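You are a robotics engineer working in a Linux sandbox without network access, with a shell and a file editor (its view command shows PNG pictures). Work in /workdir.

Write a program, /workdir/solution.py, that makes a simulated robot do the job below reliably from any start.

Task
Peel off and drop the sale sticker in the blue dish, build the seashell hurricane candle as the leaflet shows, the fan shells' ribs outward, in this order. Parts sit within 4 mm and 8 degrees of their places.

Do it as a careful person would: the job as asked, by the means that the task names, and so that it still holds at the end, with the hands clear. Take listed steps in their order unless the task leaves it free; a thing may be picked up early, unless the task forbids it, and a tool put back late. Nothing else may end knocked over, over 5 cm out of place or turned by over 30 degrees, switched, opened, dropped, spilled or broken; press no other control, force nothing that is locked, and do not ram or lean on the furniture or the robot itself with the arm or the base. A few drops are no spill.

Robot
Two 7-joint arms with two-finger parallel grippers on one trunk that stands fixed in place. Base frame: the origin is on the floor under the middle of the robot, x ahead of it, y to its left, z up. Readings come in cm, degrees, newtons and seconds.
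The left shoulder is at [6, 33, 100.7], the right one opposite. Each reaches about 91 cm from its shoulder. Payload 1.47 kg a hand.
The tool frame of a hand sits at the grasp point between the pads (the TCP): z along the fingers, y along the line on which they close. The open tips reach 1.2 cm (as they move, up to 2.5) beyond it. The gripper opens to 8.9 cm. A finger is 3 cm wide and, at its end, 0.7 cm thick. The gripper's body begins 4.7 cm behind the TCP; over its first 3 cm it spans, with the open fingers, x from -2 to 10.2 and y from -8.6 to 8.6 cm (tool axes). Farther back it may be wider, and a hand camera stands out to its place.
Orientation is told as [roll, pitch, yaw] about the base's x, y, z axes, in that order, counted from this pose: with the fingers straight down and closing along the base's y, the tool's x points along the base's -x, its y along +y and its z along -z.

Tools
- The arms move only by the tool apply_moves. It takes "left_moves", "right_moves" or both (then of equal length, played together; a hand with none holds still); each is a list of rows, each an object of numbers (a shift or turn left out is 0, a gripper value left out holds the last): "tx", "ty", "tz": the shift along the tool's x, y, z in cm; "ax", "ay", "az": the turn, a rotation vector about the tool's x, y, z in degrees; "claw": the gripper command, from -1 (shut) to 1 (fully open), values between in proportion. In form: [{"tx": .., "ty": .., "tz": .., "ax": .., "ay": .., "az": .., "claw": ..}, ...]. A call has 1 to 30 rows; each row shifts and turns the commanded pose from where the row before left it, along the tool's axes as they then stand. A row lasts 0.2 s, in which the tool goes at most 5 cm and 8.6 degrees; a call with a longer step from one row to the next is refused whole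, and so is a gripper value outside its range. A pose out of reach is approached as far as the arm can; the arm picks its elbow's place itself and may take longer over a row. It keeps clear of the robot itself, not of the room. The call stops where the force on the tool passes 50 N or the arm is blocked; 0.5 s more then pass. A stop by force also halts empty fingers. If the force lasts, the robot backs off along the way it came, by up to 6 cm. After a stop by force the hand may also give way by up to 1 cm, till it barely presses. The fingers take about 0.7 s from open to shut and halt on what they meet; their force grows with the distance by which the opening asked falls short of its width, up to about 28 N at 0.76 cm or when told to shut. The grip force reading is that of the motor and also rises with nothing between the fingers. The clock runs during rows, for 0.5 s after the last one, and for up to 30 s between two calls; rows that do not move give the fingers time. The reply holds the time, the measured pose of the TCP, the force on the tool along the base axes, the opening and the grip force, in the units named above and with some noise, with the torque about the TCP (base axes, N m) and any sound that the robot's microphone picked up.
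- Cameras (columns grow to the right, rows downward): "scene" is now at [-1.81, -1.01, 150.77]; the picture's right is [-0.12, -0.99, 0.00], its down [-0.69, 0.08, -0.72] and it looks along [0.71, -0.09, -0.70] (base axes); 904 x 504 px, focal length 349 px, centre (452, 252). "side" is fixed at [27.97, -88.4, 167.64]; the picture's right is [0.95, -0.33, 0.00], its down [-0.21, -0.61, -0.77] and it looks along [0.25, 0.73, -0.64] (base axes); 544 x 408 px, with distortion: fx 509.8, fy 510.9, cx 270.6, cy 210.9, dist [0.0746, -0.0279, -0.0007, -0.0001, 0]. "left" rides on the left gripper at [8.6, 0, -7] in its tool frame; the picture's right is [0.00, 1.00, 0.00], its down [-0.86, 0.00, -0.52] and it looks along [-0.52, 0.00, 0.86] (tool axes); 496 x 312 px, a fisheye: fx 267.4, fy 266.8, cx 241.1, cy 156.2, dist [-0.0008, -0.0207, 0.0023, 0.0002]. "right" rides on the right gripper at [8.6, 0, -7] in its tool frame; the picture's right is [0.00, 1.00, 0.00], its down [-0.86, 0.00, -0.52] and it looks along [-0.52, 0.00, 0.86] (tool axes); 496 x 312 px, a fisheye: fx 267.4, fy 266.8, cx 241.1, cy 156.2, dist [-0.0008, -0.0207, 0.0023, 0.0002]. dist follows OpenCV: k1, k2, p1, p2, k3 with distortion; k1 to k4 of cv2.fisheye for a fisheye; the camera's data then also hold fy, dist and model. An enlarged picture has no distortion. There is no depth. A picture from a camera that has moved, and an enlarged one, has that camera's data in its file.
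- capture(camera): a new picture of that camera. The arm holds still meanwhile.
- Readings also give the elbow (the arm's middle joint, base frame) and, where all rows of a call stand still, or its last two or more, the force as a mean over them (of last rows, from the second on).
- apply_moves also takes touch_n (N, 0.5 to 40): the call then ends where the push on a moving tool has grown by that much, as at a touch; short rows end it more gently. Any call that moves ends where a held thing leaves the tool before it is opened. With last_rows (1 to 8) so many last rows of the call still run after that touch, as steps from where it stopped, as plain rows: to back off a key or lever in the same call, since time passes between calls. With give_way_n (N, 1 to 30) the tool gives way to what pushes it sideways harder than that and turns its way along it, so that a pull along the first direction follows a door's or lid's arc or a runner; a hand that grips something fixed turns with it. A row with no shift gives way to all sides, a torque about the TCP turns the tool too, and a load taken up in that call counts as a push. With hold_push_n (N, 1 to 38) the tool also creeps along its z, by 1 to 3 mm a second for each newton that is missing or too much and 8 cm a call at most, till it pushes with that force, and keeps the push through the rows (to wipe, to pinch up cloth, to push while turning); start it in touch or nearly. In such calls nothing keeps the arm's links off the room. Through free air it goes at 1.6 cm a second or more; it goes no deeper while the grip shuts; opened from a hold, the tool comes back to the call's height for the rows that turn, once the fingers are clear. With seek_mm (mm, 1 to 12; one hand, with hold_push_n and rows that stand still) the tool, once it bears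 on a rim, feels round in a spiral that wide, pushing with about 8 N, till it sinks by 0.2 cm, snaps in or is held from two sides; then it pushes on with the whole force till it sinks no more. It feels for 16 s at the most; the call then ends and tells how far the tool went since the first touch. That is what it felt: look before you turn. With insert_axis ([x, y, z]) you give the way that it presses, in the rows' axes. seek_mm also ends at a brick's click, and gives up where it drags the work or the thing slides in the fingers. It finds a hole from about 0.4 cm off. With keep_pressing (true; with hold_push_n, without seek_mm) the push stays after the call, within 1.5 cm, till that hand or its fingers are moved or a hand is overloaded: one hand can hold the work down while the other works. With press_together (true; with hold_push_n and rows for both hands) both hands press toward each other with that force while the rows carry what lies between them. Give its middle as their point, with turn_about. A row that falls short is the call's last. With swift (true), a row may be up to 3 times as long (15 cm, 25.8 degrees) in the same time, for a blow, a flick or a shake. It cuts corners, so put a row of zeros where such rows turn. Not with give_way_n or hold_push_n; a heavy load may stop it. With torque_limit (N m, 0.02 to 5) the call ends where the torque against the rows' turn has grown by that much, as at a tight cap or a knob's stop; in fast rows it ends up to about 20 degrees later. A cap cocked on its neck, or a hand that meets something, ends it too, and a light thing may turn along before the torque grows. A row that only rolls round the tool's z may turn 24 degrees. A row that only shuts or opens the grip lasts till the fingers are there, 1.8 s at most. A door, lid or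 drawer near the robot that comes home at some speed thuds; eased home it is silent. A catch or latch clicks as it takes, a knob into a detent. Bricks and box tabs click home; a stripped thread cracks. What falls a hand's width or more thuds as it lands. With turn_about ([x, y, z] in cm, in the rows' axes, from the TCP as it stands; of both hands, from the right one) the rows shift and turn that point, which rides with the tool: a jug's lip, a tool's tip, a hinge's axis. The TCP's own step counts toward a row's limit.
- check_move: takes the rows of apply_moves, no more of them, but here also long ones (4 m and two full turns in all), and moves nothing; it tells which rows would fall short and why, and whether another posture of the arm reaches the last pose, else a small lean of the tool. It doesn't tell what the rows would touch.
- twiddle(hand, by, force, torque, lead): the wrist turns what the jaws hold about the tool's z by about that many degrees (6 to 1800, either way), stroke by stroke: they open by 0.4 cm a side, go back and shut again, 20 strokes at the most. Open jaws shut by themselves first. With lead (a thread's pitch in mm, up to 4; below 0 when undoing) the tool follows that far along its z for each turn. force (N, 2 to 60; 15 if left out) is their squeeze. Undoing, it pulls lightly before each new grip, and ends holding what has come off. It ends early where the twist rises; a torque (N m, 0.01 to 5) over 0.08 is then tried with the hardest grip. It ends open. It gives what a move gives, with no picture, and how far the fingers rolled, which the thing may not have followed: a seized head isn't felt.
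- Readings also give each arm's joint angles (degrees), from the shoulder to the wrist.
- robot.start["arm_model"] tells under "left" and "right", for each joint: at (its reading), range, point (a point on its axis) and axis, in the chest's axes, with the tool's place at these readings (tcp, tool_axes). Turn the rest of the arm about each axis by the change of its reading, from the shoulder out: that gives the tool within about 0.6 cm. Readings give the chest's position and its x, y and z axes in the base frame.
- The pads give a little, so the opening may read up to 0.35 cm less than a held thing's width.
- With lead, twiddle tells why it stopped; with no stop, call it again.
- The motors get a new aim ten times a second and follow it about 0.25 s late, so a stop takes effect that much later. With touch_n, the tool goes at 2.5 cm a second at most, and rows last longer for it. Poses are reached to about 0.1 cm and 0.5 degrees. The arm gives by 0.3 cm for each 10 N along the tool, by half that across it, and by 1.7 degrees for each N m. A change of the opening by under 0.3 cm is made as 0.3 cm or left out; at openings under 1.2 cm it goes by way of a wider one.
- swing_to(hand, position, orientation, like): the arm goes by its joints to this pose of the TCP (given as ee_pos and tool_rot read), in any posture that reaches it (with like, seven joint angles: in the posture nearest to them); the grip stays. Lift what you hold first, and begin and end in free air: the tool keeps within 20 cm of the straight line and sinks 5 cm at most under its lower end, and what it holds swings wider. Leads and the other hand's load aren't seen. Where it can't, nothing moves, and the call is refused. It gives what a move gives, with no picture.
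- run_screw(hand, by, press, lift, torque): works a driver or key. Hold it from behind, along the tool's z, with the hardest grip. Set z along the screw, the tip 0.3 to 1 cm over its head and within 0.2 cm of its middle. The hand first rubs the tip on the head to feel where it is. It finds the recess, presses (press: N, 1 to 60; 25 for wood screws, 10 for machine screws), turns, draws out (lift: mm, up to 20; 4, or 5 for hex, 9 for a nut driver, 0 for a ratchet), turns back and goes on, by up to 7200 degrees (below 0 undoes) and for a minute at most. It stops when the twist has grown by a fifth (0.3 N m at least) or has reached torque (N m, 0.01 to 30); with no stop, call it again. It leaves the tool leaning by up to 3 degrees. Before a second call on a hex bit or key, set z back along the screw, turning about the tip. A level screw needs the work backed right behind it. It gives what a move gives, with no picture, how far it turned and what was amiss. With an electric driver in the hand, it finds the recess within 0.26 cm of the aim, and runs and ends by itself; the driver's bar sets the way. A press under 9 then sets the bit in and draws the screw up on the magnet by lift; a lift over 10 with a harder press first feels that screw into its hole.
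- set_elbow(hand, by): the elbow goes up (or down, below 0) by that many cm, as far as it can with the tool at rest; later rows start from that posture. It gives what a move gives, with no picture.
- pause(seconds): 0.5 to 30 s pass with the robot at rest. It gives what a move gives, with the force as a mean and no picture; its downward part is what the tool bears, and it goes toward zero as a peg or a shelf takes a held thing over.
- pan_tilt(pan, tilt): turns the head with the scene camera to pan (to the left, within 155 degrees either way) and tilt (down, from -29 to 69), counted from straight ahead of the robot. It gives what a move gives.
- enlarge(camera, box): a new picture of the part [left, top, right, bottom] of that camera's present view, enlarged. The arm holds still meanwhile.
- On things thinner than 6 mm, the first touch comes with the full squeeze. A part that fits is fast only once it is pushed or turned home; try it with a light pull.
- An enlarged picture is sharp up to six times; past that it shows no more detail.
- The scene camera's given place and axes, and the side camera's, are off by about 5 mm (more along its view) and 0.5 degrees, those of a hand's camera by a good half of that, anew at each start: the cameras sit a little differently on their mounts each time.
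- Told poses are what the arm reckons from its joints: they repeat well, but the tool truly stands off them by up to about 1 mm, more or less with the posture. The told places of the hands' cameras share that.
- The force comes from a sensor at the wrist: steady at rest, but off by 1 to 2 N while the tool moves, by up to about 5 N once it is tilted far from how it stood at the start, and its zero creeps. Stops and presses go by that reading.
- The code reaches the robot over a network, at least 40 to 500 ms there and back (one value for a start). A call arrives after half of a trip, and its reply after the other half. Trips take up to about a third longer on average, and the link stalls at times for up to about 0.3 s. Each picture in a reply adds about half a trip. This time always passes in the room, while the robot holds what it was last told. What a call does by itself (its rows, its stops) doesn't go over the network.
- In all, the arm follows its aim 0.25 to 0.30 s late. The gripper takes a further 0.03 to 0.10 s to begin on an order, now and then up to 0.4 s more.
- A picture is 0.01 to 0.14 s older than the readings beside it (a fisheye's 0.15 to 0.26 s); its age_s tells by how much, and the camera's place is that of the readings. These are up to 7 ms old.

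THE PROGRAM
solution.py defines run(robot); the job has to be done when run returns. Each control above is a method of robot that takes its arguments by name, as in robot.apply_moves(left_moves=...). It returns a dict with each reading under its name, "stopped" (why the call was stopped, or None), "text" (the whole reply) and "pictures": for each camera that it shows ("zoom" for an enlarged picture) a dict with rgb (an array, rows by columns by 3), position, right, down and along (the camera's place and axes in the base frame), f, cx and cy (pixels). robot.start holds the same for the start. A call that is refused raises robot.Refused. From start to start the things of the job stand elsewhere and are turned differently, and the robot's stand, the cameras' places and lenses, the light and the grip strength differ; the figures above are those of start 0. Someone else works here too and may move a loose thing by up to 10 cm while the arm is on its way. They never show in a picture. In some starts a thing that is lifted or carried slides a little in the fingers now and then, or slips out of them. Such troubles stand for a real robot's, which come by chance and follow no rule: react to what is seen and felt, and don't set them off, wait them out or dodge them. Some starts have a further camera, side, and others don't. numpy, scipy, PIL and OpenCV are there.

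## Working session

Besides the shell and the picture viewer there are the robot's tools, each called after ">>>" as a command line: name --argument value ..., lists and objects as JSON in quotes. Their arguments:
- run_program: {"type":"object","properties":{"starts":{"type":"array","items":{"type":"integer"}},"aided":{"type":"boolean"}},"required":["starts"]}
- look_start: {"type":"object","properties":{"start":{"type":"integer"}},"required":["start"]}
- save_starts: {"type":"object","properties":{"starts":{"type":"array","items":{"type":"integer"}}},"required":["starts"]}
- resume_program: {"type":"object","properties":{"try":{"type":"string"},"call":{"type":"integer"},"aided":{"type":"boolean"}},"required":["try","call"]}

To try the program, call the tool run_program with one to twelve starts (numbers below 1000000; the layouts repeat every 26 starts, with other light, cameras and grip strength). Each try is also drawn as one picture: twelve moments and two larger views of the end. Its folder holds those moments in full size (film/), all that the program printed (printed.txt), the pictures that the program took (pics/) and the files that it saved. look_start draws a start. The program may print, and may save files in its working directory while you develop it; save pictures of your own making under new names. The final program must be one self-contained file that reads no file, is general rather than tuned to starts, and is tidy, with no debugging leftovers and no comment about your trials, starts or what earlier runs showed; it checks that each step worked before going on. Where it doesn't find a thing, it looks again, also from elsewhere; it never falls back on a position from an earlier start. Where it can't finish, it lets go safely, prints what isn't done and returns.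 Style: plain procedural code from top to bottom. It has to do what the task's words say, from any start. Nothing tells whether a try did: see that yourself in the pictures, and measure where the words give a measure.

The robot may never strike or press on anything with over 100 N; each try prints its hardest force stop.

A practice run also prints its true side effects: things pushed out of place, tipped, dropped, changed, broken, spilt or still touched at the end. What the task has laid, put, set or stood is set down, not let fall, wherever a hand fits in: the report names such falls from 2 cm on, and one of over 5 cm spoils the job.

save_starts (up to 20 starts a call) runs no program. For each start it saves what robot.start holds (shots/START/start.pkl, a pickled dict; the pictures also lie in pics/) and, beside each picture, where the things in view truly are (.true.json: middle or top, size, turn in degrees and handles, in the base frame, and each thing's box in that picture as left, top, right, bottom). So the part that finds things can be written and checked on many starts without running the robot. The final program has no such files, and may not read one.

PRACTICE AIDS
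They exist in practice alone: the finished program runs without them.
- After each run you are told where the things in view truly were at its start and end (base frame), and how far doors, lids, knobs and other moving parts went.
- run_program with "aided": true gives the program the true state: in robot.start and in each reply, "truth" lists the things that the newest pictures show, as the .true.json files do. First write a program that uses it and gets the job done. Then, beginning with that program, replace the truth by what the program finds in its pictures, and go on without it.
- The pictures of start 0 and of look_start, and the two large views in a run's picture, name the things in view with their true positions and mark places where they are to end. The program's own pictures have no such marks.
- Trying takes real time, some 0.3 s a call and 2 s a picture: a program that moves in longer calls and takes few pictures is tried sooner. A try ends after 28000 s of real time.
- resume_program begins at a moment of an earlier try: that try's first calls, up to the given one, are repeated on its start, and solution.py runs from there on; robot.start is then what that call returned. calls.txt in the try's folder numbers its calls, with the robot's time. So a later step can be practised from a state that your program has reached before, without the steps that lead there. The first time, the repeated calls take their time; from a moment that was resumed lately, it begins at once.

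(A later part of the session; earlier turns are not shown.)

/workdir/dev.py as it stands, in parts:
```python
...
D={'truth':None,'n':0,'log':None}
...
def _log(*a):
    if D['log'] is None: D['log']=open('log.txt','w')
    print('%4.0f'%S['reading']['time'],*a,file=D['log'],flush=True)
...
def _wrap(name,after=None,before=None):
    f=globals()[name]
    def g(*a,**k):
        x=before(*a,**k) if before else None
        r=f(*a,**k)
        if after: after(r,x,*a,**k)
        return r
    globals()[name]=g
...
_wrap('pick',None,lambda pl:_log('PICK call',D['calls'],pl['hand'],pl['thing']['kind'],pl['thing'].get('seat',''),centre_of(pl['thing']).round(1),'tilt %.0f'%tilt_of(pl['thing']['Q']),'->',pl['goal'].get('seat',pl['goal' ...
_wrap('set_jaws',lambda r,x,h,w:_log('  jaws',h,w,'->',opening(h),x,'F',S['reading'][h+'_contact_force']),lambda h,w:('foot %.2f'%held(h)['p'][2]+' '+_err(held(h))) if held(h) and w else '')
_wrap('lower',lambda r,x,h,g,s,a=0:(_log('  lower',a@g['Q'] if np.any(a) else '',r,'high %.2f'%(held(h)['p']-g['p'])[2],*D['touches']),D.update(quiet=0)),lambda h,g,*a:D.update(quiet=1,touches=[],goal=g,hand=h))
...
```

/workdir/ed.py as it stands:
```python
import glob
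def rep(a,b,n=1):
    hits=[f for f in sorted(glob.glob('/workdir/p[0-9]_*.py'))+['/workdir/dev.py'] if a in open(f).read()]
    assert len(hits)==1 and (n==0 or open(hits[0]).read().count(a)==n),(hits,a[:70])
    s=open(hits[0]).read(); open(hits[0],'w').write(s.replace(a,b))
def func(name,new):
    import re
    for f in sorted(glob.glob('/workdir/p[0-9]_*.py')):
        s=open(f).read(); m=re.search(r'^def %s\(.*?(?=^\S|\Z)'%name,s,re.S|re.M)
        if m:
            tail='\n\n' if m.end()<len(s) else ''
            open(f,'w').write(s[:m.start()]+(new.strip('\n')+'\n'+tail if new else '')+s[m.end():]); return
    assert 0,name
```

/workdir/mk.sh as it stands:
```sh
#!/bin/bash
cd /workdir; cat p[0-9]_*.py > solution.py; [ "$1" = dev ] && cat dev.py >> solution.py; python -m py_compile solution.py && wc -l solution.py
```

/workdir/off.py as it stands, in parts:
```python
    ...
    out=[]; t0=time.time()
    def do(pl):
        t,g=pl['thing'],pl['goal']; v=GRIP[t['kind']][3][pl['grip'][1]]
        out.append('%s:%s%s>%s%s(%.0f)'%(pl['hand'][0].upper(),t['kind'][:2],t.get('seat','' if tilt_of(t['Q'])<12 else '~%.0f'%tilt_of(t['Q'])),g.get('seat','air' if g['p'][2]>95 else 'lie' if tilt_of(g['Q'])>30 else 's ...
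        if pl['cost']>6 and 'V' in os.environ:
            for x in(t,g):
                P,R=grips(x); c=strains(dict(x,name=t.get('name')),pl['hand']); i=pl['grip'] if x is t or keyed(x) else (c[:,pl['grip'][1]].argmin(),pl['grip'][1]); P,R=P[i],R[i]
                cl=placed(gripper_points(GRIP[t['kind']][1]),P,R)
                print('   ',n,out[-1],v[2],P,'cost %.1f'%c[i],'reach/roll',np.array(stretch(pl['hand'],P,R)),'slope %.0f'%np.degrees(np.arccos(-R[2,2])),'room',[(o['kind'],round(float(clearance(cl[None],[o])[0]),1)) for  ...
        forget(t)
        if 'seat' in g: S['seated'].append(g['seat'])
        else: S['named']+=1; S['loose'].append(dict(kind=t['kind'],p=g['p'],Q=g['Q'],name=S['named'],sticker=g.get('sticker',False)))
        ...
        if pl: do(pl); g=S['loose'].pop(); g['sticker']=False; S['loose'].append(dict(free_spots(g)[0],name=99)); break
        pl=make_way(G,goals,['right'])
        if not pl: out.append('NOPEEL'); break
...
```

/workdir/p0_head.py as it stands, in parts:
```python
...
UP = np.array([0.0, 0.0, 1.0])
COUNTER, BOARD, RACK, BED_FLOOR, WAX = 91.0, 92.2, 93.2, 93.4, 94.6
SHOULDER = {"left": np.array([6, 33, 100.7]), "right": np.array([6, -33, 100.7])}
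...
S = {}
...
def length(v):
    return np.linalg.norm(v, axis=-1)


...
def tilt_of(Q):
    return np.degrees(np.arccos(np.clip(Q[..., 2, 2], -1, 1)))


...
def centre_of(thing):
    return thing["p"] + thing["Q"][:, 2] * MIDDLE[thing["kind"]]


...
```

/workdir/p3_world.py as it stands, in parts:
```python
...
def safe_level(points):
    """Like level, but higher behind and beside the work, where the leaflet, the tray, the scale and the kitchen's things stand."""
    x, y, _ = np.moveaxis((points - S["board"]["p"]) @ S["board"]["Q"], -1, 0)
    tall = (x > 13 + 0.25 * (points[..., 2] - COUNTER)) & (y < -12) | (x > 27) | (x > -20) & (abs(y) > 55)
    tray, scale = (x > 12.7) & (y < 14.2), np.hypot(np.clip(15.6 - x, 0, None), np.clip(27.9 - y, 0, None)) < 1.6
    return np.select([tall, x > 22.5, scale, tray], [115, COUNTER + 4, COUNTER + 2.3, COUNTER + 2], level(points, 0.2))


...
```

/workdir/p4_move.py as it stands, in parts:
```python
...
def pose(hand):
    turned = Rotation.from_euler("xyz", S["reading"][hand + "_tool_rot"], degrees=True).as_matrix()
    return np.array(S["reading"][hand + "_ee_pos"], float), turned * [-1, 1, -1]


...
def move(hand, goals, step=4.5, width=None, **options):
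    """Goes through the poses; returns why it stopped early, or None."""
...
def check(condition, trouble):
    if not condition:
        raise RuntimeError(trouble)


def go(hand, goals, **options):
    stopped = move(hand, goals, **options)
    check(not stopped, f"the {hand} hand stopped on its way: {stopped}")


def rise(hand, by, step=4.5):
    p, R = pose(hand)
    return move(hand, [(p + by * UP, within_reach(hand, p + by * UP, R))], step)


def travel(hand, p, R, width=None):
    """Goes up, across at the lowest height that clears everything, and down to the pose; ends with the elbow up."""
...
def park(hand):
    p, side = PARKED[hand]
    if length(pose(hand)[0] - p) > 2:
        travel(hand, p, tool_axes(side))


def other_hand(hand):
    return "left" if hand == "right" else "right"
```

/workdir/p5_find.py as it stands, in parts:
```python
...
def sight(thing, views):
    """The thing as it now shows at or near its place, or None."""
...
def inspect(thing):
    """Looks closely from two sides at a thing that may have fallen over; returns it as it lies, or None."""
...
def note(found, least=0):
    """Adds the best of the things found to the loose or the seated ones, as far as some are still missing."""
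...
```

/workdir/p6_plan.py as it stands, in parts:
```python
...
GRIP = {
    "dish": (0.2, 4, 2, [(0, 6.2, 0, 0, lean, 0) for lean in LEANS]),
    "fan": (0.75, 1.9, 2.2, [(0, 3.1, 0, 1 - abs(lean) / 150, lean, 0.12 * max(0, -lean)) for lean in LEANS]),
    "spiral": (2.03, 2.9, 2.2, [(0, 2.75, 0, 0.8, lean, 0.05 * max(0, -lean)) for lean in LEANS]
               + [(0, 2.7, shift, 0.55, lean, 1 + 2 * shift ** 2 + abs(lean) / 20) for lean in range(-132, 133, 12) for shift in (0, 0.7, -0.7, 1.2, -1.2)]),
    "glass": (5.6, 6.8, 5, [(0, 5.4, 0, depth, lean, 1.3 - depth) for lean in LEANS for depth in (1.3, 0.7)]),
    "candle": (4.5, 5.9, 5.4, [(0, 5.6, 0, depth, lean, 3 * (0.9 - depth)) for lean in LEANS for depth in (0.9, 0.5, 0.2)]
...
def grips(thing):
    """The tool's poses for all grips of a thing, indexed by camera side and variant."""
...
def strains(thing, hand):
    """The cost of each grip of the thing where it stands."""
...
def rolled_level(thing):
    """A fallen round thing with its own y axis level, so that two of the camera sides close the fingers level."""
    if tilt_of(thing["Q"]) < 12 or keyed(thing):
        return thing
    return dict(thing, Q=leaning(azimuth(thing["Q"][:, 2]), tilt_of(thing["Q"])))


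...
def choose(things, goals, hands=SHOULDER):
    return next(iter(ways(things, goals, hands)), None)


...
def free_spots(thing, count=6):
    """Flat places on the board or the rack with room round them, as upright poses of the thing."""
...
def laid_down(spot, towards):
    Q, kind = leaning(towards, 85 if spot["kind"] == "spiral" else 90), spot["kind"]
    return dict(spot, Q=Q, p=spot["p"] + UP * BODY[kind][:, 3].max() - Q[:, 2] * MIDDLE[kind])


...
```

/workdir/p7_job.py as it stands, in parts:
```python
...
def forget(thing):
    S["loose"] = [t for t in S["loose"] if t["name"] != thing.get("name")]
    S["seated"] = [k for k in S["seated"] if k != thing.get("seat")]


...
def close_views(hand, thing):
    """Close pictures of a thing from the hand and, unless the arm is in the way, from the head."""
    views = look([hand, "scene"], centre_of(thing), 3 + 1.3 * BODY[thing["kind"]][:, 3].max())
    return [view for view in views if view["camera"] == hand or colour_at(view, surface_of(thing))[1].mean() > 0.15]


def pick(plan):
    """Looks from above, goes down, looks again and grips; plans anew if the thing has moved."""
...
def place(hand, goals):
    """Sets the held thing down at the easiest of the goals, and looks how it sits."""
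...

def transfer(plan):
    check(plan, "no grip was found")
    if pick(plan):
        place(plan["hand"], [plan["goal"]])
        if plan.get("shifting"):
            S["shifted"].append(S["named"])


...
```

```bash
cd /workdir && cat > e5.py <<'EOF'
from ed import *
rep('(x > 13 + 0.25 * (points[..., 2] - COUNTER)) & (y < -12)','(x > 14.5 + 0.5 * (points[..., 2] - COUNTER)) & (y < -13)')
rep('''    "glass": (5.6, 6.8, 5,''','''    "astride": (2.2, 2.2, 1, [(0, 2.7, 0, -0.6, lean, 0) for lean in range(-132, 133, 6)]),
    "glass": (5.6, 6.8, 5,''')
func('make_way','''
def by_way_of_spot(thing, goals, hands):
    """A move to a free spot from which the thing can be taken to a goal; a fallen thing may have to be laid down there first."""
    onward = [dict(spot, extra=plan["cost"]) for spot in free_spots(thing) for plan in [choose([spot], goals, hands)] if plan]
    plan = choose([thing], onward)
    if plan or tilt_of(thing["Q"]) < 30:
        return plan
    lying = [(laid_down(spot, towards), spot) for spot in onward[:3] for towards in (180, 135, 225, 90, 270)]
    return choose([thing], [dict(a, extra=then["cost"]) for a, b in lying for then in [choose([a], [b])] if then])


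def rolling_clear(thing):
    """A sideways push for a fallen spiral that lies too close to something for the fingers, or None."""
    plans, thing = [], rolled_level(thing)
    for hand in SHOULDER:
        for way in (thing["Q"][:, 1], -thing["Q"][:, 1]):
            cost = strains(dict(thing, kind="astride", p=thing["p"] + 0.45 * way), hand) + strains(dict(thing, p=thing["p"] + 2 * way), hand).min()
            plans.append(dict(cost=cost.min(), hand=hand, thing=thing, way=way, grip=np.unravel_index(cost.argmin(), cost.shape)))
    return min([plan for plan in plans if np.isfinite(plan["cost"])], key=lambda plan: plan["cost"], default=None)


def make_way(things, goals, hands=SHOULDER):
    """A move that brings one of the things nearer to a goal which no single grip takes it to, or None."""
    for thing in things:
        plan = by_way_of_spot(thing, goals, hands) or thing["kind"] == "spiral" and tilt_of(thing["Q"]) > 70 and rolling_clear(thing)
        if plan:
            return plan
    movable = [t for t in S["loose"] if t["kind"] != "dish" and t["name"] not in S["shifted"]]
    for neighbour in sorted(movable, key=lambda t: min(length(t["p"] - thing["p"]) for thing in things)):
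        if 0 < min(length(neighbour["p"] - thing["p"]) for thing in things) < 14:
            plan = choose([neighbour], [spot for spot in free_spots(neighbour) if all(length(spot["p"] - t["p"]) > 14 for t in things)])
            if plan:
                return dict(plan, shifting=True)
''')
func('transfer','''
def roll_clear(plan):
    """Sets the fingertips astride the top of a fallen spiral and draws it sideways."""
    hand, thing, way = plan["hand"], plan["thing"], plan["way"]
    park(other_hand(hand))
    p, R = (a[plan["grip"]] for a in grips(dict(thing, kind="astride", p=thing["p"] + 0.45 * way)))
    travel(hand, p + 2 * UP, R, GRIP["astride"][1])
    seen = sight(thing, close_views(hand, thing))
    check(seen and length(centre_of(seen) - centre_of(thing)) < 1, "the spiral isn't where it was")
    p = p + centre_of(seen) - centre_of(thing)
    go(hand, [(p + UP, R)])
    move(hand, [(p - 0.1 * UP, R)], step=0.1, touch_n=2)
    move(hand, [(pose(hand)[0] + 2.4 * way, R)], step=0.3, touch_n=8)
    rise(hand, 4, 1)
    forget(thing)
    seen = inspect(dict(seen, p=seen["p"] + 2 * way))
    check(seen, "the spiral has rolled away")
    note([seen])


def transfer(plan):
    check(plan, "no grip was found")
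    if "way" in plan:
        roll_clear(plan)
    elif pick(plan):
        place(plan["hand"], [plan["goal"]])
        if plan.get("shifting"):
            S["shifted"].append(S["named"])
''')
rep("_wrap('set_jaws',","_wrap('roll_clear',None,lambda pl:_log('ROLL call',D['calls'],pl['hand'],centre_of(pl['thing']),pl['way'],GRIP['astride'][3][pl['grip'][1]]))\n_wrap('set_jaws',")
s=open('off.py').read()
s=s.replace("""    def do(pl):
""","""    def do(pl):
        if 'way' in pl:
            out.append('%s:roll%s/%d(%.0f)'%(pl['hand'][0].upper(),pl['way'].round(0)[:2],GRIP['astride'][3][pl['grip'][1]][4],pl['cost'])); t=pl['thing']; forget(t); S['loose'].append(dict(t,p=t['p']+2*pl['way'])); return
""")
open('off.py','w').write(s)
EOF
python e5.py && ./mk.sh dev && (V=1 python off.py 8 12 17 13 7 > o1.txt 2>&1 & V=1 python off.py 22 25 16 11 21 > o2.txt 2>&1; wait; cat o1.txt o2.txt)
```

```text
1704 solution.py
    8 R:sp~45>4(7) 0.7 [58.99 10.3  95.2 ] cost 3.3 reach/roll [50.06 52.21] slope 45 room [] floor 0.2
    8 R:sp~45>4(7) 0.7 [ 52.4  -13.65  98.05] cost 3.7 reach/roll [48.03 37.36] slope 0 room [('spiral', 1.0), ('candle', 1.0), ('chimney', 1.0)] floor 1.0
    8 L:sp~89>lie/-84(25) 0 [62.97  7.9  93.94] cost 5.3 reach/roll [59.58 23.64] slope 5 room [] floor 0.3
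    8 L:sp~89>lie/-84(25) 0 [53.3   2.43 96.19] cost 19.7 reach/roll [ 52.48 122.8 ] slope 1 room [] floor 0.5
    8 L:sp~85>spot/-60(15) -0.7 [53.3   2.59 96.3 ] cost 5.9 reach/roll [ 46.89 118.52] slope 25 room [] floor 0.2
    8 L:sp~85>spot/-60(15) -0.7 [54.74  3.94 96.27] cost 8.7 reach/roll [ 59.5 101.1] slope 60 room [] floor 0.5
8 R:gl>air/12(5) R:fa>1(1) L:fa>3(1) L:fa>0(2) L:fa>2(4) L:sp>5(1) L:sp>6(2) R:sp~45>4(7) L:roll[0. 1.]/-90(5) L:sp~89>lie/-84(25) L:sp~85>spot/-60(15) R:sp>7(1) R:gl>8(4) R:ca>9(3) R:ch>10(0) 61s
    12 L:sp~94>lie/-108(34) 0.7 [73.01  6.7  94.06] cost 7.9 reach/roll [61.08 22.53] slope 14 room [] floor 0.3
    12 L:sp~94>lie/-108(34) 0.7 [63.25 -2.28 96.31] cost 26.6 reach/roll [57.8  61.75] slope 23 room [] floor 0.2
    12 R:sp~85>spot/36(19) 1.2 [63.25 -3.08 96.42] cost 11.8 reach/roll [51.96 74.01] slope 49 room [('fan', 0.4), ('spiral', 0.4)] floor 0.4
    12 R:sp~85>spot/36(19) 1.2 [ 52.75 -41.5   95.77] cost 7.1 reach/roll [ 36.16 115.92] slope 36 room [] floor 0.6
12 R:gl>air/12(5) R:fa>1(1) R:fa>0/12(4) L:fa>3/12(4) L:fa>2/12(4) R:sp>4(1) L:sp>5/-12(6) L:sp>7/-12(6) L:roll[-0. -1.]/-108(8) L:sp~94>lie/-108(34) R:sp~85>spot/36(19) R:sp>6(1) R:gl>8(4) R:ca>9(3) R:ch>10(0) 43s
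17 R:gl>air/12(4) L:fa>2(1) L:fa>3(1) L:fa>1(1) L:fa>0(2) L:sp>7(1) L:sp>4(1) L:sp>5(1) L:sp>6(2) R:gl>8(4) R:ca>9(3) R:ch>10(0) 10s
    13 L:fa>2/12(8) 0 [56.03 12.03 96.83] cost 5.8 reach/roll [ 49.04 111.5 ] slope 12 room [('spiral', 0.3)] floor 0.9
    13 L:fa>2/12(8) 0 [49.13  3.77 98.03] cost 2.4 reach/roll [53.99 34.37] slope 12 room [('spiral', 0.7), ('spiral', 0.7), ('spiral', 0.7)] floor 0.7
    13 L:sp~65>spot/-48(15) -1.2 [61.83 31.4  95.77] cost 6.8 reach/roll [59.58  1.67] slope 17 room [] floor 0.6
    13 L:sp~65>spot/-48(15) -1.2 [54.89 14.09 96.31] cost 8.5 reach/roll [ 57.37 110.  ] slope 48 room [] floor 0.3
13 R:gl>air/12(6) L:fa>1(1) L:fa>0(1) L:fa>3(1) L:fa>2/12(8) L:sp>5(1) L:sp>4(1) L:sp>6(1) L:sp~65>spot/-48(15) L:sp>7(1) L:gl>8(4) L:ca>9(3) R:ch>10(0) 21s
    7 R:gl>air/24(9) 0 [ 50.7  -29.54  98.37] cost 2.2 reach/roll [ 34.48 144.43] slope 24 room [] floor 3.8
    7 R:gl>air/24(9) 0 [ 50.73 -17.   102.57] cost 6.4 reach/roll [ 39.86 137.76] slope 24 room [] floor 5.6
    7 L:fa>1/24(8) 0 [66.03 13.57 96.8 ] cost 2.9 reach/roll [ 56.15 105.07] slope 24 room [('spiral', 0.6)] floor 0.7
    7 L:fa>1/24(8) 0 [52.25 -9.17 98.  ] cost 4.9 reach/roll [62.81 70.98] slope 24 room [('fan', 0.5), ('spiral', 0.5), ('spiral', 0.5)] floor 0.5
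7 R:gl>air/24(9) L:fa>2(2) R:fa>0/12(3) L:fa>1/24(8) L:sp>spot/-12(5) R:fa>3/24(6) R:sp>6(1) L:sp>5(1) R:sp>7(2) L:sp>4(2) R:gl>8(4) R:ca>9(3) R:ch>10(0) 12s
    22 L:sp~81>lie/-84(34) -0.7 [72.5  11.8  93.89] cost 7.1 reach/roll [63.43 17.79] slope 3 room [] floor 0.4
    22 L:sp~81>lie/-84(34) -0.7 [63.25  6.73 96.2 ] cost 27.1 reach/roll [ 58.76 114.58] slope 1 room [] floor 0.5
    22 L:sp~85>spot/-48(18) -1.2 [63.25  7.61 96.52] cost 7.4 reach/roll [ 52.69 107.23] slope 37 room [] floor 0.4
    22 L:sp~85>spot/-48(18) -1.2 [ 65.13 -16.05  95.31] cost 10.1 reach/roll [54.7  31.11] slope 48 room [('fan', 0.7), ('fan', 0.8), ('spiral', 1.1)] floor 0.3
22 R:gl>air/12(5) L:fa>3(1) L:fa>2(1) L:fa>1/12(4) L:fa>0/12(4) L:sp>6(1) L:sp>7(2) L:sp>5(2) L:roll[0. 1.]/-96(8) L:sp~81>lie/-84(34) L:sp~85>spot/-48(18) R:sp>4(1) R:gl>8(4) R:ca>9(3) R:ch>10(0) 45s
    25 L:sp~81>lie/-84(28) -0.7 [72.6  11.8  93.89] cost 7.1 reach/roll [63.52 17.77] slope 3 room [] floor 0.4
    25 L:sp~81>lie/-84(28) -0.7 [63.25  1.73 96.2 ] cost 21.3 reach/roll [ 60.85 118.58] slope 1 room [] floor 0.5
    25 L:sp~85>spot/-60(15) -0.7 [63.25  2.59 96.3 ] cost 5.7 reach/roll [ 55.71 114.18] slope 25 room [] floor 0.2
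    25 L:sp~85>spot/-60(15) -0.7 [63.78  4.47 96.27] cost 9.4 reach/roll [56.83 87.77] slope 60 room [] floor 0.5
25 R:gl>air/12(6) L:fa>3(1) L:fa>2(1) R:fa>1/12(4) L:fa>0/24(6) R:sp>5(1) R:sp>4(1) L:sp>6(1) L:sp~81>lie/-84(28) L:sp~85>spot/-60(15) R:sp>7(2) R:gl>8(4) R:ca>9(3) R:ch>10(0) 36s
    16 L:sp~63>lie/-96(27) 0 [66.35 22.6  95.19] cost 6.8 reach/roll [43.08 12.32] slope 33 room [] floor 0.3
    16 L:sp~63>lie/-96(27) 0 [46.63  6.33 95.15] cost 19.9 reach/roll [ 46.29 102.73] slope 11 room [] floor 0.2
    16 L:sp~85>spot/-60(14) -0.7 [46.24  5.94 95.3 ] cost 5.7 reach/roll [43.38 97.38] slope 25 room [] floor 0.2
    16 L:sp~85>spot/-60(14) -0.7 [56.86 19.44 96.27] cost 8.6 reach/roll [30.12 54.32] slope 60 room [] floor 0.5
16 R:gl>air/12(4) L:fa>3(1) L:fa>2(1) L:fa>1(2) L:fa>0(2) R:sp>4(1) L:sp>5(1) L:sp>6(1) L:ca>spot(0) L:sp~63>lie/-96(27) L:sp~85>spot/-60(14) L:sp>7(1) R:gl>8(4) L:ca>9(4) R:ch>10(0) 64s
    11 L:sp~98>lie/-96(26) 0 [48.8  30.27 93.96] cost 6.2 reach/roll [39.53 93.34] slope 2 room [('candle', 1.0), ('chimney', 1.0), ('dish', 1.0)] floor 0.4
    11 L:sp~98>lie/-96(26) 0 [51.63  6.33 95.15] cost 19.4 reach/roll [ 50.42 105.55] slope 11 room [] floor 0.2
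    11 L:sp~85>spot/-60(14) -0.7 [51.24  5.94 95.3 ] cost 5.7 reach/roll [ 46.64 100.38] slope 25 room [] floor 0.2
    11 L:sp~85>spot/-60(14) -0.7 [49.26  6.   95.27] cost 8.4 reach/roll [28.8  57.92] slope 60 room [] floor 0.5
11 R:gl>spot(2) R:gl>air/12(4) L:fa>2(1) L:fa>3(1) L:fa>1/12(4) L:fa>0/12(4) L:sp>5(2) L:sp>6(3) L:sp>7(2) L:sp~98>lie/-96(26) L:sp~85>spot/-60(14) R:sp>4(1) R:gl>8(4) R:ca>9(3) R:ch>10(0) 40s
    21 L:fa>1/24(10) 0 [66.12 21.27 96.8 ] cost 5.1 reach/roll [55.48 99.56] slope 24 room [('spiral', 0.4), ('spiral', 0.5), ('spiral', 0.5)] floor 0.7
    21 L:fa>1/24(10) 0 [ 54.8  -18.71  98.  ] cost 5.2 reach/roll [ 59.49 134.09] slope 24 room [('spiral', 0.5), ('spiral', 0.5), ('spiral', 0.5)] floor 0.5
21 R:gl>air/12(4) L:fa>0(1) L:fa>3(3) R:fa>2/12(4) L:fa>1/24(10) R:sp>5(2) L:sp>7(1) L:sp>4/-12(5) L:sp>6/-12(6) R:gl>8(4) R:ca>9(3) R:ch>10(0) 8s
```

>>> run_program --starts '[8,12,13,16,17,22]' --aided true

```text
start 8: the program ran to its end; ended at 1190 s after 751 calls; force stops 0; side effects: none; picture: runs/021_start8/film.png
truly, at the start (base frame, cm): sale sticker middle [49.4, -22.7, 97.9], turned 171.0 degrees; blue dish middle [42.2, 15.2, 93.2], turned -90.0 degrees; wax bed middle [48.8, -11.0, 93.4], turned -90.0 degrees; pink fan shell middle [56.2, 18.5, 94.4], turned -90.0 degrees; brown spiral shell middle [51.1, 21.7, 95.0], turned -141.0 degrees; pink fan shell middle [56.2, 12.9, 94.4], turned -90.0 degrees; brown spiral shell middle [59.8, 10.3, 93.4], turned 24.0 degrees; pink fan shell middle [56.2, 7.3, 94.4], turned -90.0 degrees; brown spiral shell middle [44.4, 8.2, 95.0], turned 12.0 degrees; pink fan shell middle [56.2, 1.7, 94.4], turned -90.0 degrees; brown spiral shell middle [62.9, 5.9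, 92.0], turned 91.0 degrees; small glass middle [48.9, -25.7, 95.3], turned 171.0 degrees; tall orange candle middle [41.8, 3.0, 95.9], turned -90.0 degrees; glass chimney middle [54.2, -47.0, 97.8], turned -49.0 degrees; project board middle [48.8, -11.0, 92.1], turned -90.0 degrees; whelk shell middle [66.0, -12.8, 92.3], turned 64.0 degrees
truly, at the end (base frame, cm): sale sticker middle [42.4, 14.3, 92.9], turned -173.0 degrees; blue dish middle [42.2, 15.2, 93.2], turned -90.0 degrees; wax bed middle [49.1, -11.2, 93.4], turned -92.0 degrees; pink fan shell middle [49.0, -16.0, 95.6], turned -2.0 degrees; brown spiral shell middle [46.1, -7.8, 96.2], turned 79.0 degrees; pink fan shell middle [44.4, -10.9, 95.6], turned -92.0 degrees; brown spiral shell middle [52.2, -14.6, 96.2], turned -161.0 degrees; pink fan shell middle [53.9, -11.4, 95.6], turned 88.0 degrees; brown spiral shell middle [52.5, -8.1, 96.2], turned 55.0 degrees; pink fan shell middle [49.3, -6.5, 95.6], turned 178.0 degrees; brown spiral shell middle [45.7, -14.3, 96.2], turned 109.0 degrees; small glass middle [49.2, -11.3, 96.5], turned 102.0 degrees; tall orange candle middle [49.2, -11.4, 97.8], turned -138.0 degrees; glass chimney middle [49.2, -11.3, 99.4], turned -128.0 degrees; kettle switch middle [40.4, 59.2, 94.8], turned to 0.0 degrees (shut 0.0, open 14.0); wax pouring pitcher middle [49.0, 37.0, 99.1], turned -130.0 degrees
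truly, parts that move: kettle switch turns from 0 (shut) to 14 (open) degrees: 0 at the start, 0 to 0 on the way, 0 at the end; kitchen scale tare button slides from 0 (shut) to 2 (open) mm: -0 at the start, -0 to -0 on the way, -0 at the end
Trouble: no grip was found
The hurricane candle is built.

start 12: the program ran to its end; ended at 948 s after 620 calls; force stops 0; side effects: none; picture: runs/021_start12/film.png
truly, at the start (base frame, cm): sale sticker middle [47.4, -39.6, 97.9], turned -76.0 degrees; blue dish middle [50.7, 8.5, 93.2], turned 95.0 degrees; wax bed middle [58.8, -16.0, 93.4], turned -90.0 degrees; pink fan shell middle [66.2, 13.5, 94.4], turned -90.0 degrees; brown spiral shell middle [64.4, 19.7, 93.8], turned -32.0 degrees; pink fan shell middle [66.2, 7.9, 94.4], turned -90.0 degrees; brown spiral shell middle [72.9, 8.7, 92.0], turned 90.0 degrees; pink fan shell middle [66.2, 2.3, 94.4], turned -90.0 degrees; brown spiral shell middle [57.0, -1.8, 95.0], turned -25.0 degrees; pink fan shell middle [66.2, -3.3, 94.4], turned -90.0 degrees; brown spiral shell middle [72.6, 2.8, 93.8], turned -83.0 degrees; small glass middle [50.3, -38.8, 95.3], turned -76.0 degrees; tall orange candle middle [51.8, -2.0, 95.9], turned -90.0 degrees; glass chimney middle [65.4, -48.5, 98.0], turned -166.0 degrees; kettle lid middle [60.1, 59.4, 112.5], turned to -0.0 degrees (shut 0.0, open 82.0); kettle switch middle [50.4, 54.2, 94.8], turned to 0.0 degrees (shut 0.0, open 14.0)
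truly, at the end (base frame, cm): sale sticker middle [50.0, 6.5, 93.6], turned 161.0 degrees; blue dish middle [50.7, 8.5, 93.2], turned 95.0 degrees; wax bed middle [58.7, -16.0, 93.4], turned -90.0 degrees; pink fan shell middle [58.6, -11.3, 95.6], turned -180.0 degrees; brown spiral shell middle [61.9, -12.8, 96.2], turned -3.0 degrees; pink fan shell middle [54.0, -16.0, 95.6], turned -90.0 degrees; brown spiral shell middle [55.4, -12.8, 96.2], turned -130.0 degrees; pink fan shell middle [58.8, -20.9, 95.6], turned 0.0 degrees; brown spiral shell middle [62.0, -19.1, 96.2], turned 19.0 degrees; pink fan shell middle [63.5, -16.0, 95.6], turned 90.0 degrees; brown spiral shell middle [55.5, -19.3, 96.2], turned -97.0 degrees; small glass middle [58.8, -16.0, 96.5], turned -164.0 degrees; tall orange candle middle [58.7, -16.0, 97.8], turned -162.0 degrees; glass chimney middle [58.6, -16.1, 99.4], turned -120.0 degrees; kettle switch middle [50.4, 54.2, 94.8], turned to 0.0 degrees (shut 0.0, open 14.0); kettle lid middle [60.1, 59.4, 112.5], turned to -0.0 degrees (shut 0.0, open 82.0)
truly, parts that move: kettle lid turns from 0 (shut) to 82 (open) degrees: -0 at the start, -0 to -0 on the way, -0 at the end; kettle switch turns from 0 (shut) to 14 (open) degrees: 0 at the start, 0 to 0 on the way, 0 at the end; kitchen scale tare button slides from 0 (shut) to 2 (open) mm: -0 at the start, -0 to -0 on the way, -0 at the end
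The hurricane candle is built.

start 13: the program ran to its end; ended at 1088 s after 654 calls; force stops 0; side effects: none; picture: runs/021_start13/film.png
truly, at the start (base frame, cm): sale sticker middle [45.7, -14.3, 97.9], turned 160.0 degrees; blue dish middle [42.2, 25.2, 93.2], turned -90.0 degrees; wax bed middle [48.8, -1.0, 93.4], turned -90.0 degrees; pink fan shell middle [56.2, 28.5, 94.4], turned -90.0 degrees; brown spiral shell middle [62.5, 31.4, 93.6], turned 70.0 degrees; pink fan shell middle [56.2, 22.9, 94.4], turned -90.0 degrees; brown spiral shell middle [59.6, 11.6, 95.0], turned -169.0 degrees; pink fan shell middle [56.2, 17.3, 94.4], turned -90.0 degrees; brown spiral shell middle [64.1, 16.7, 93.8], turned -157.0 degrees; pink fan shell middle [56.2, 11.7, 94.4], turned -90.0 degrees; brown spiral shell middle [43.3, 33.8, 93.8], turned 155.0 degrees; small glass middle [44.7, -17.1, 95.3], turned 160.0 degrees; tall orange candle middle [43.1, 15.2, 95.9], turned 174.0 degrees; glass chimney middle [52.7, -35.7, 98.0], turned 93.0 degrees; project board middle [48.8, -1.0, 92.1], turned -90.0 degrees; wax pouring pitcher middle [49.0, 47.0, 99.1], turned -130.0 degrees
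truly, at the end (base frame, cm): sale sticker middle [42.3, 24.6, 92.9], turned -179.0 degrees; blue dish middle [42.2, 25.2, 93.2], turned -90.0 degrees; wax bed middle [49.1, -1.1, 93.4], turned -90.0 degrees; pink fan shell middle [44.4, -1.2, 95.6], turned -90.0 degrees; brown spiral shell middle [45.9, 2.2, 96.2], turned -110.0 degrees; pink fan shell middle [49.2, -5.8, 95.6], turned -1.0 degrees; brown spiral shell middle [52.3, -4.4, 96.2], turned 56.0 degrees; pink fan shell middle [53.9, -1.2, 95.6], turned 90.0 degrees; brown spiral shell middle [45.9, -4.4, 96.2], turned 159.0 degrees; pink fan shell middle [49.2, 3.6, 95.6], turned -180.0 degrees; brown spiral shell middle [52.4, 2.1, 96.2], turned -145.0 degrees; small glass middle [49.1, -1.2, 96.5], turned -103.0 degrees; tall orange candle middle [49.0, -1.0, 97.8], turned 25.0 degrees; glass chimney middle [49.0, -1.1, 99.4], turned 64.0 degrees; wax pouring pitcher middle [49.0, 47.0, 99.1], turned -130.0 degrees; trivet middle [49.0, 47.0, 91.9], turned -90.0 degrees
truly, parts that move: kitchen scale tare button slides from 0 (shut) to 2 (open) mm: -0 at the start, -0 to -0 on the way, -0 at the end
Trouble: no grip was found
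Trouble: the glass isn't where it was
The hurricane candle is built.

start 16: the program ran to its end; ended at 833 s after 636 calls; force stops 0; side effects: none; picture: runs/021_start16/film.png
truly, at the start (base frame, cm): sale sticker middle [45.2, -26.7, 97.9], turned 164.0 degrees; blue dish middle [45.2, 20.6, 93.2], turned -88.0 degrees; wax bed middle [53.8, -6.0, 93.4], turned -90.0 degrees; pink fan shell middle [61.2, 23.5, 94.4], turned -90.0 degrees; brown spiral shell middle [67.5, 22.6, 93.6], turned -90.0 degrees; pink fan shell middle [61.2, 17.9, 94.4], turned -90.0 degrees; brown spiral shell middle [46.0, 28.2, 93.8], turned -112.0 degrees; pink fan shell middle [61.2, 12.3, 94.4], turned -90.0 degrees; brown spiral shell middle [43.7, 9.4, 95.0], turned -157.0 degrees; pink fan shell middle [61.2, 6.7, 94.4], turned -90.0 degrees; brown spiral shell middle [50.0, 10.0, 95.0], turned 58.0 degrees; small glass middle [44.4, -29.6, 95.3], turned 164.0 degrees; tall orange candle middle [67.7, 15.3, 94.7], turned 54.0 degrees; glass chimney middle [57.8, -40.7, 98.0], turned 91.0 degrees; project board middle [53.8, -6.0, 92.1], turned -90.0 degrees; wax pouring pitcher middle [54.0, 42.0, 99.1], turned -130.0 degrees
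truly, at the end (base frame, cm): sale sticker middle [45.2, 19.8, 92.9], turned 175.0 degrees; blue dish middle [45.2, 20.6, 93.2], turned -88.0 degrees; wax bed middle [53.3, -6.1, 93.4], turned -90.0 degrees; pink fan shell middle [48.5, -6.1, 95.6], turned -90.0 degrees; brown spiral shell middle [56.6, -9.4, 96.2], turned -122.0 degrees; pink fan shell middle [53.4, -10.9, 95.6], turned 0.0 degrees; brown spiral shell middle [50.0, -2.8, 96.2], turned 38.0 degrees; pink fan shell middle [53.4, -1.3, 95.6], turned 179.0 degrees; brown spiral shell middle [56.7, -2.8, 96.2], turned 156.0 degrees; pink fan shell middle [58.1, -6.2, 95.6], turned 90.0 degrees; brown spiral shell middle [50.1, -9.3, 96.2], turned 12.0 degrees; small glass middle [53.4, -6.1, 96.5], turned -170.0 degrees; tall orange candle middle [53.3, -6.4, 97.8], turned 24.0 degrees; glass chimney middle [53.3, -6.2, 99.4], turned 106.0 degrees; wax pouring pitcher middle [54.0, 42.0, 99.1], turned -130.0 degrees; kettle switch middle [45.4, 64.2, 94.8], turned to 0.0 degrees (shut 0.0, open 14.0)
truly, parts that move: kettle switch turns from 0 (shut) to 14 (open) degrees: 0 at the start, 0 to 0 on the way, 0 at the end; kitchen scale tare button slides from 0 (shut) to 2 (open) mm: -0 at the start, -0 to -0 on the way, -0 at the end
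The hurricane candle is built.

start 17: the program ran to its end; ended at 715 s after 499 calls; force stops 0; side effects: none; picture: runs/021_start17/film.png
truly, at the start (base frame, cm): sale sticker middle [64.1, -18.6, 97.9], turned -179.0 degrees; blue dish middle [47.6, 21.6, 93.2], turned 98.0 degrees; wax bed middle [50.3, -8.1, 93.4], turned 71.0 degrees; pink fan shell middle [61.2, 28.5, 94.4], turned -90.0 degrees; brown spiral shell middle [64.9, 31.3, 95.0], turned -42.0 degrees; pink fan shell middle [61.2, 22.9, 94.4], turned -90.0 degrees; brown spiral shell middle [70.8, 20.7, 93.8], turned 59.0 degrees; pink fan shell middle [61.2, 17.3, 94.4], turned -90.0 degrees; brown spiral shell middle [55.3, 17.3, 95.0], turned -90.0 degrees; pink fan shell middle [61.2, 11.7, 94.4], turned -90.0 degrees; brown spiral shell middle [47.6, 34.0, 93.8], turned 59.0 degrees; small glass middle [64.2, -21.6, 95.3], turned -179.0 degrees; tall orange candle middle [46.8, 13.0, 95.9], turned -90.0 degrees; glass chimney middle [52.5, -35.4, 98.0], turned 101.0 degrees; project board middle [53.8, -1.0, 92.1], turned -90.0 degrees; whelk shell middle [71.0, -2.8, 92.3], turned 64.0 degrees
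truly, at the end (base frame, cm): sale sticker middle [47.5, 20.9, 92.9], turned 175.0 degrees; blue dish middle [47.6, 21.6, 93.2], turned 98.0 degrees; wax bed middle [50.3, -8.1, 93.4], turned 71.0 degrees; pink fan shell middle [54.8, -9.6, 95.6], turned 72.0 degrees; brown spiral shell middle [52.4, -12.2, 96.2], turned -14.0 degrees; pink fan shell middle [45.8, -6.5, 95.6], turned -109.0 degrees; brown spiral shell middle [46.1, -10.1, 96.2], turned -95.0 degrees; pink fan shell middle [51.8, -3.6, 95.6], turned 161.0 degrees; brown spiral shell middle [54.4, -6.0, 96.2], turned -153.0 degrees; pink fan shell middle [48.8, -12.5, 95.6], turned -20.0 degrees; brown spiral shell middle [48.3, -3.9, 96.2], turned -169.0 degrees; small glass middle [50.3, -8.0, 96.5], turned -96.0 degrees; tall orange candle middle [50.1, -8.0, 97.8], turned 40.0 degrees; glass chimney middle [50.3, -7.9, 99.4], turned 173.0 degrees; wax pouring pitcher middle [54.0, 47.0, 99.1], turned -130.0 degrees; trivet middle [54.0, 47.0, 91.9], turned -90.0 degrees
truly, parts that move: kitchen scale tare button slides from 0 (shut) to 2 (open) mm: -0 at the start, -0 to -0 on the way, -0 at the end
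The hurricane candle is built.

start 22: the program ran to its end; ended at 794 s after 594 calls; force stops 0; side effects: none; picture: runs/021_start22/film.png
truly, at the start (base frame, cm): sale sticker middle [65.8, -18.7, 97.9], turned -171.0 degrees; blue dish middle [52.2, 20.2, 93.2], turned -90.0 degrees; wax bed middle [58.8, -6.0, 93.4], turned -90.0 degrees; pink fan shell middle [66.2, 23.5, 94.4], turned -90.0 degrees; brown spiral shell middle [60.3, 23.5, 95.0], turned -90.0 degrees; pink fan shell middle [66.2, 17.9, 94.4], turned -90.0 degrees; brown spiral shell middle [52.2, 28.4, 93.8], turned 114.0 degrees; pink fan shell middle [66.2, 12.3, 94.4], turned -90.0 degrees; brown spiral shell middle [60.3, 12.3, 95.0], turned -90.0 degrees; pink fan shell middle [66.2, 6.7, 94.4], turned -90.0 degrees; brown spiral shell middle [73.4, 9.8, 92.0], turned 95.0 degrees; small glass middle [66.3, -21.7, 95.3], turned -171.0 degrees; tall orange candle middle [51.8, 8.0, 95.9], turned -90.0 degrees; glass chimney middle [56.4, -38.6, 98.2], turned -147.0 degrees; kettle lid middle [60.1, 69.5, 112.5], turned to -0.0 degrees (shut 0.0, open 82.0); kettle switch middle [50.3, 64.3, 94.8], turned to 0.0 degrees (shut 0.0, open 14.0)
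truly, at the end (base frame, cm): sale sticker middle [51.2, 18.5, 93.6], turned 155.0 degrees; blue dish middle [52.2, 20.2, 93.2], turned -90.0 degrees; wax bed middle [58.7, -6.1, 93.4], turned -91.0 degrees; pink fan shell middle [63.3, -6.1, 95.6], turned 89.0 degrees; brown spiral shell middle [55.5, -2.7, 96.2], turned 29.0 degrees; pink fan shell middle [54.0, -6.1, 95.6], turned -91.0 degrees; brown spiral shell middle [62.0, -2.9, 96.2], turned 173.0 degrees; pink fan shell middle [58.6, -10.8, 95.6], turned -1.0 degrees; brown spiral shell middle [55.4, -9.3, 96.2], turned -136.0 degrees; pink fan shell middle [58.7, -1.3, 95.6], turned 179.0 degrees; brown spiral shell middle [61.8, -9.3, 96.2], turned -177.0 degrees; small glass middle [58.7, -6.1, 96.5], turned -64.0 degrees; tall orange candle middle [58.8, -5.8, 97.8], turned -17.0 degrees; glass chimney middle [58.7, -6.0, 99.4], turned -9.0 degrees; kettle switch middle [50.3, 64.3, 94.8], turned to 0.0 degrees (shut 0.0, open 14.0); wax pouring pitcher middle [59.0, 42.0, 99.1], turned -130.0 degrees
truly, parts that move: kettle lid turns from 0 (shut) to 82 (open) degrees: -0 at the start, -0 to -0 on the way, -0 at the end; kettle switch turns from 0 (shut) to 14 (open) degrees: 0 at the start, 0 to 0 on the way, 0 at the end; kitchen scale tare button slides from 0 (shut) to 2 (open) mm: -0 at the start, -0 to -0 on the way, -0 at the end
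The hurricane candle is built.
```

```bash
cd /workdir && ls && wc -l p*.py && cat mk.sh lg.sh
```

```text
__pycache__
base.py
cal.pkl
cal0.npy
data.py
dev.py
e1.py
e2.py
e3.py
e4.py
e5.py
ed.py
ex1.py
ex2.py
ex3.py
ex4.py
ex5.py
ex6.py
ex7.py
ex8.py
ex9.py
kin.py
lg.sh
meas1.py
mk.py
mk.sh
mont.py
o1.txt
o2.txt
off.py
p0_head.py
p1_shapes.py
p2_vision.py
p3_world.py
p4_move.py
p5_find.py
p6_plan.py
p7_job.py
pics
runs
sh.py
shots
solution.py
start0
t1.py
t10.py
t11.py
t12.py
t13.py
t14.py
t15.py
t2.py
t20.py
t21.py
t22.py
t23.py
t24.py
t3.py
t4.py
t5.py
t6.py
t7.py
t8.py
t9.py
tab.py
tab.txt
tab2.py
v
vis.py
   77 p0_head.py
  120 p1_shapes.py
  154 p2_vision.py
  123 p3_world.py
  145 p4_move.py
  425 p5_find.py
  162 p6_plan.py
  413 p7_job.py
 1619 total
#!/bin/bash
cd /workdir; cat p[0-9]_*.py > solution.py; [ "$1" = dev ] && cat dev.py >> solution.py; python -m py_compile solution.py && wc -l solution.py
#!/bin/bash
# compact log: lg.sh run start
grep -v "  sight\|  held\|  jaws\|calibrate\|lower  True\|in_seat [0-9]* True True\|ELBOW" runs/$1_start$2/log.txt | cut -c1-${3:-190}
```

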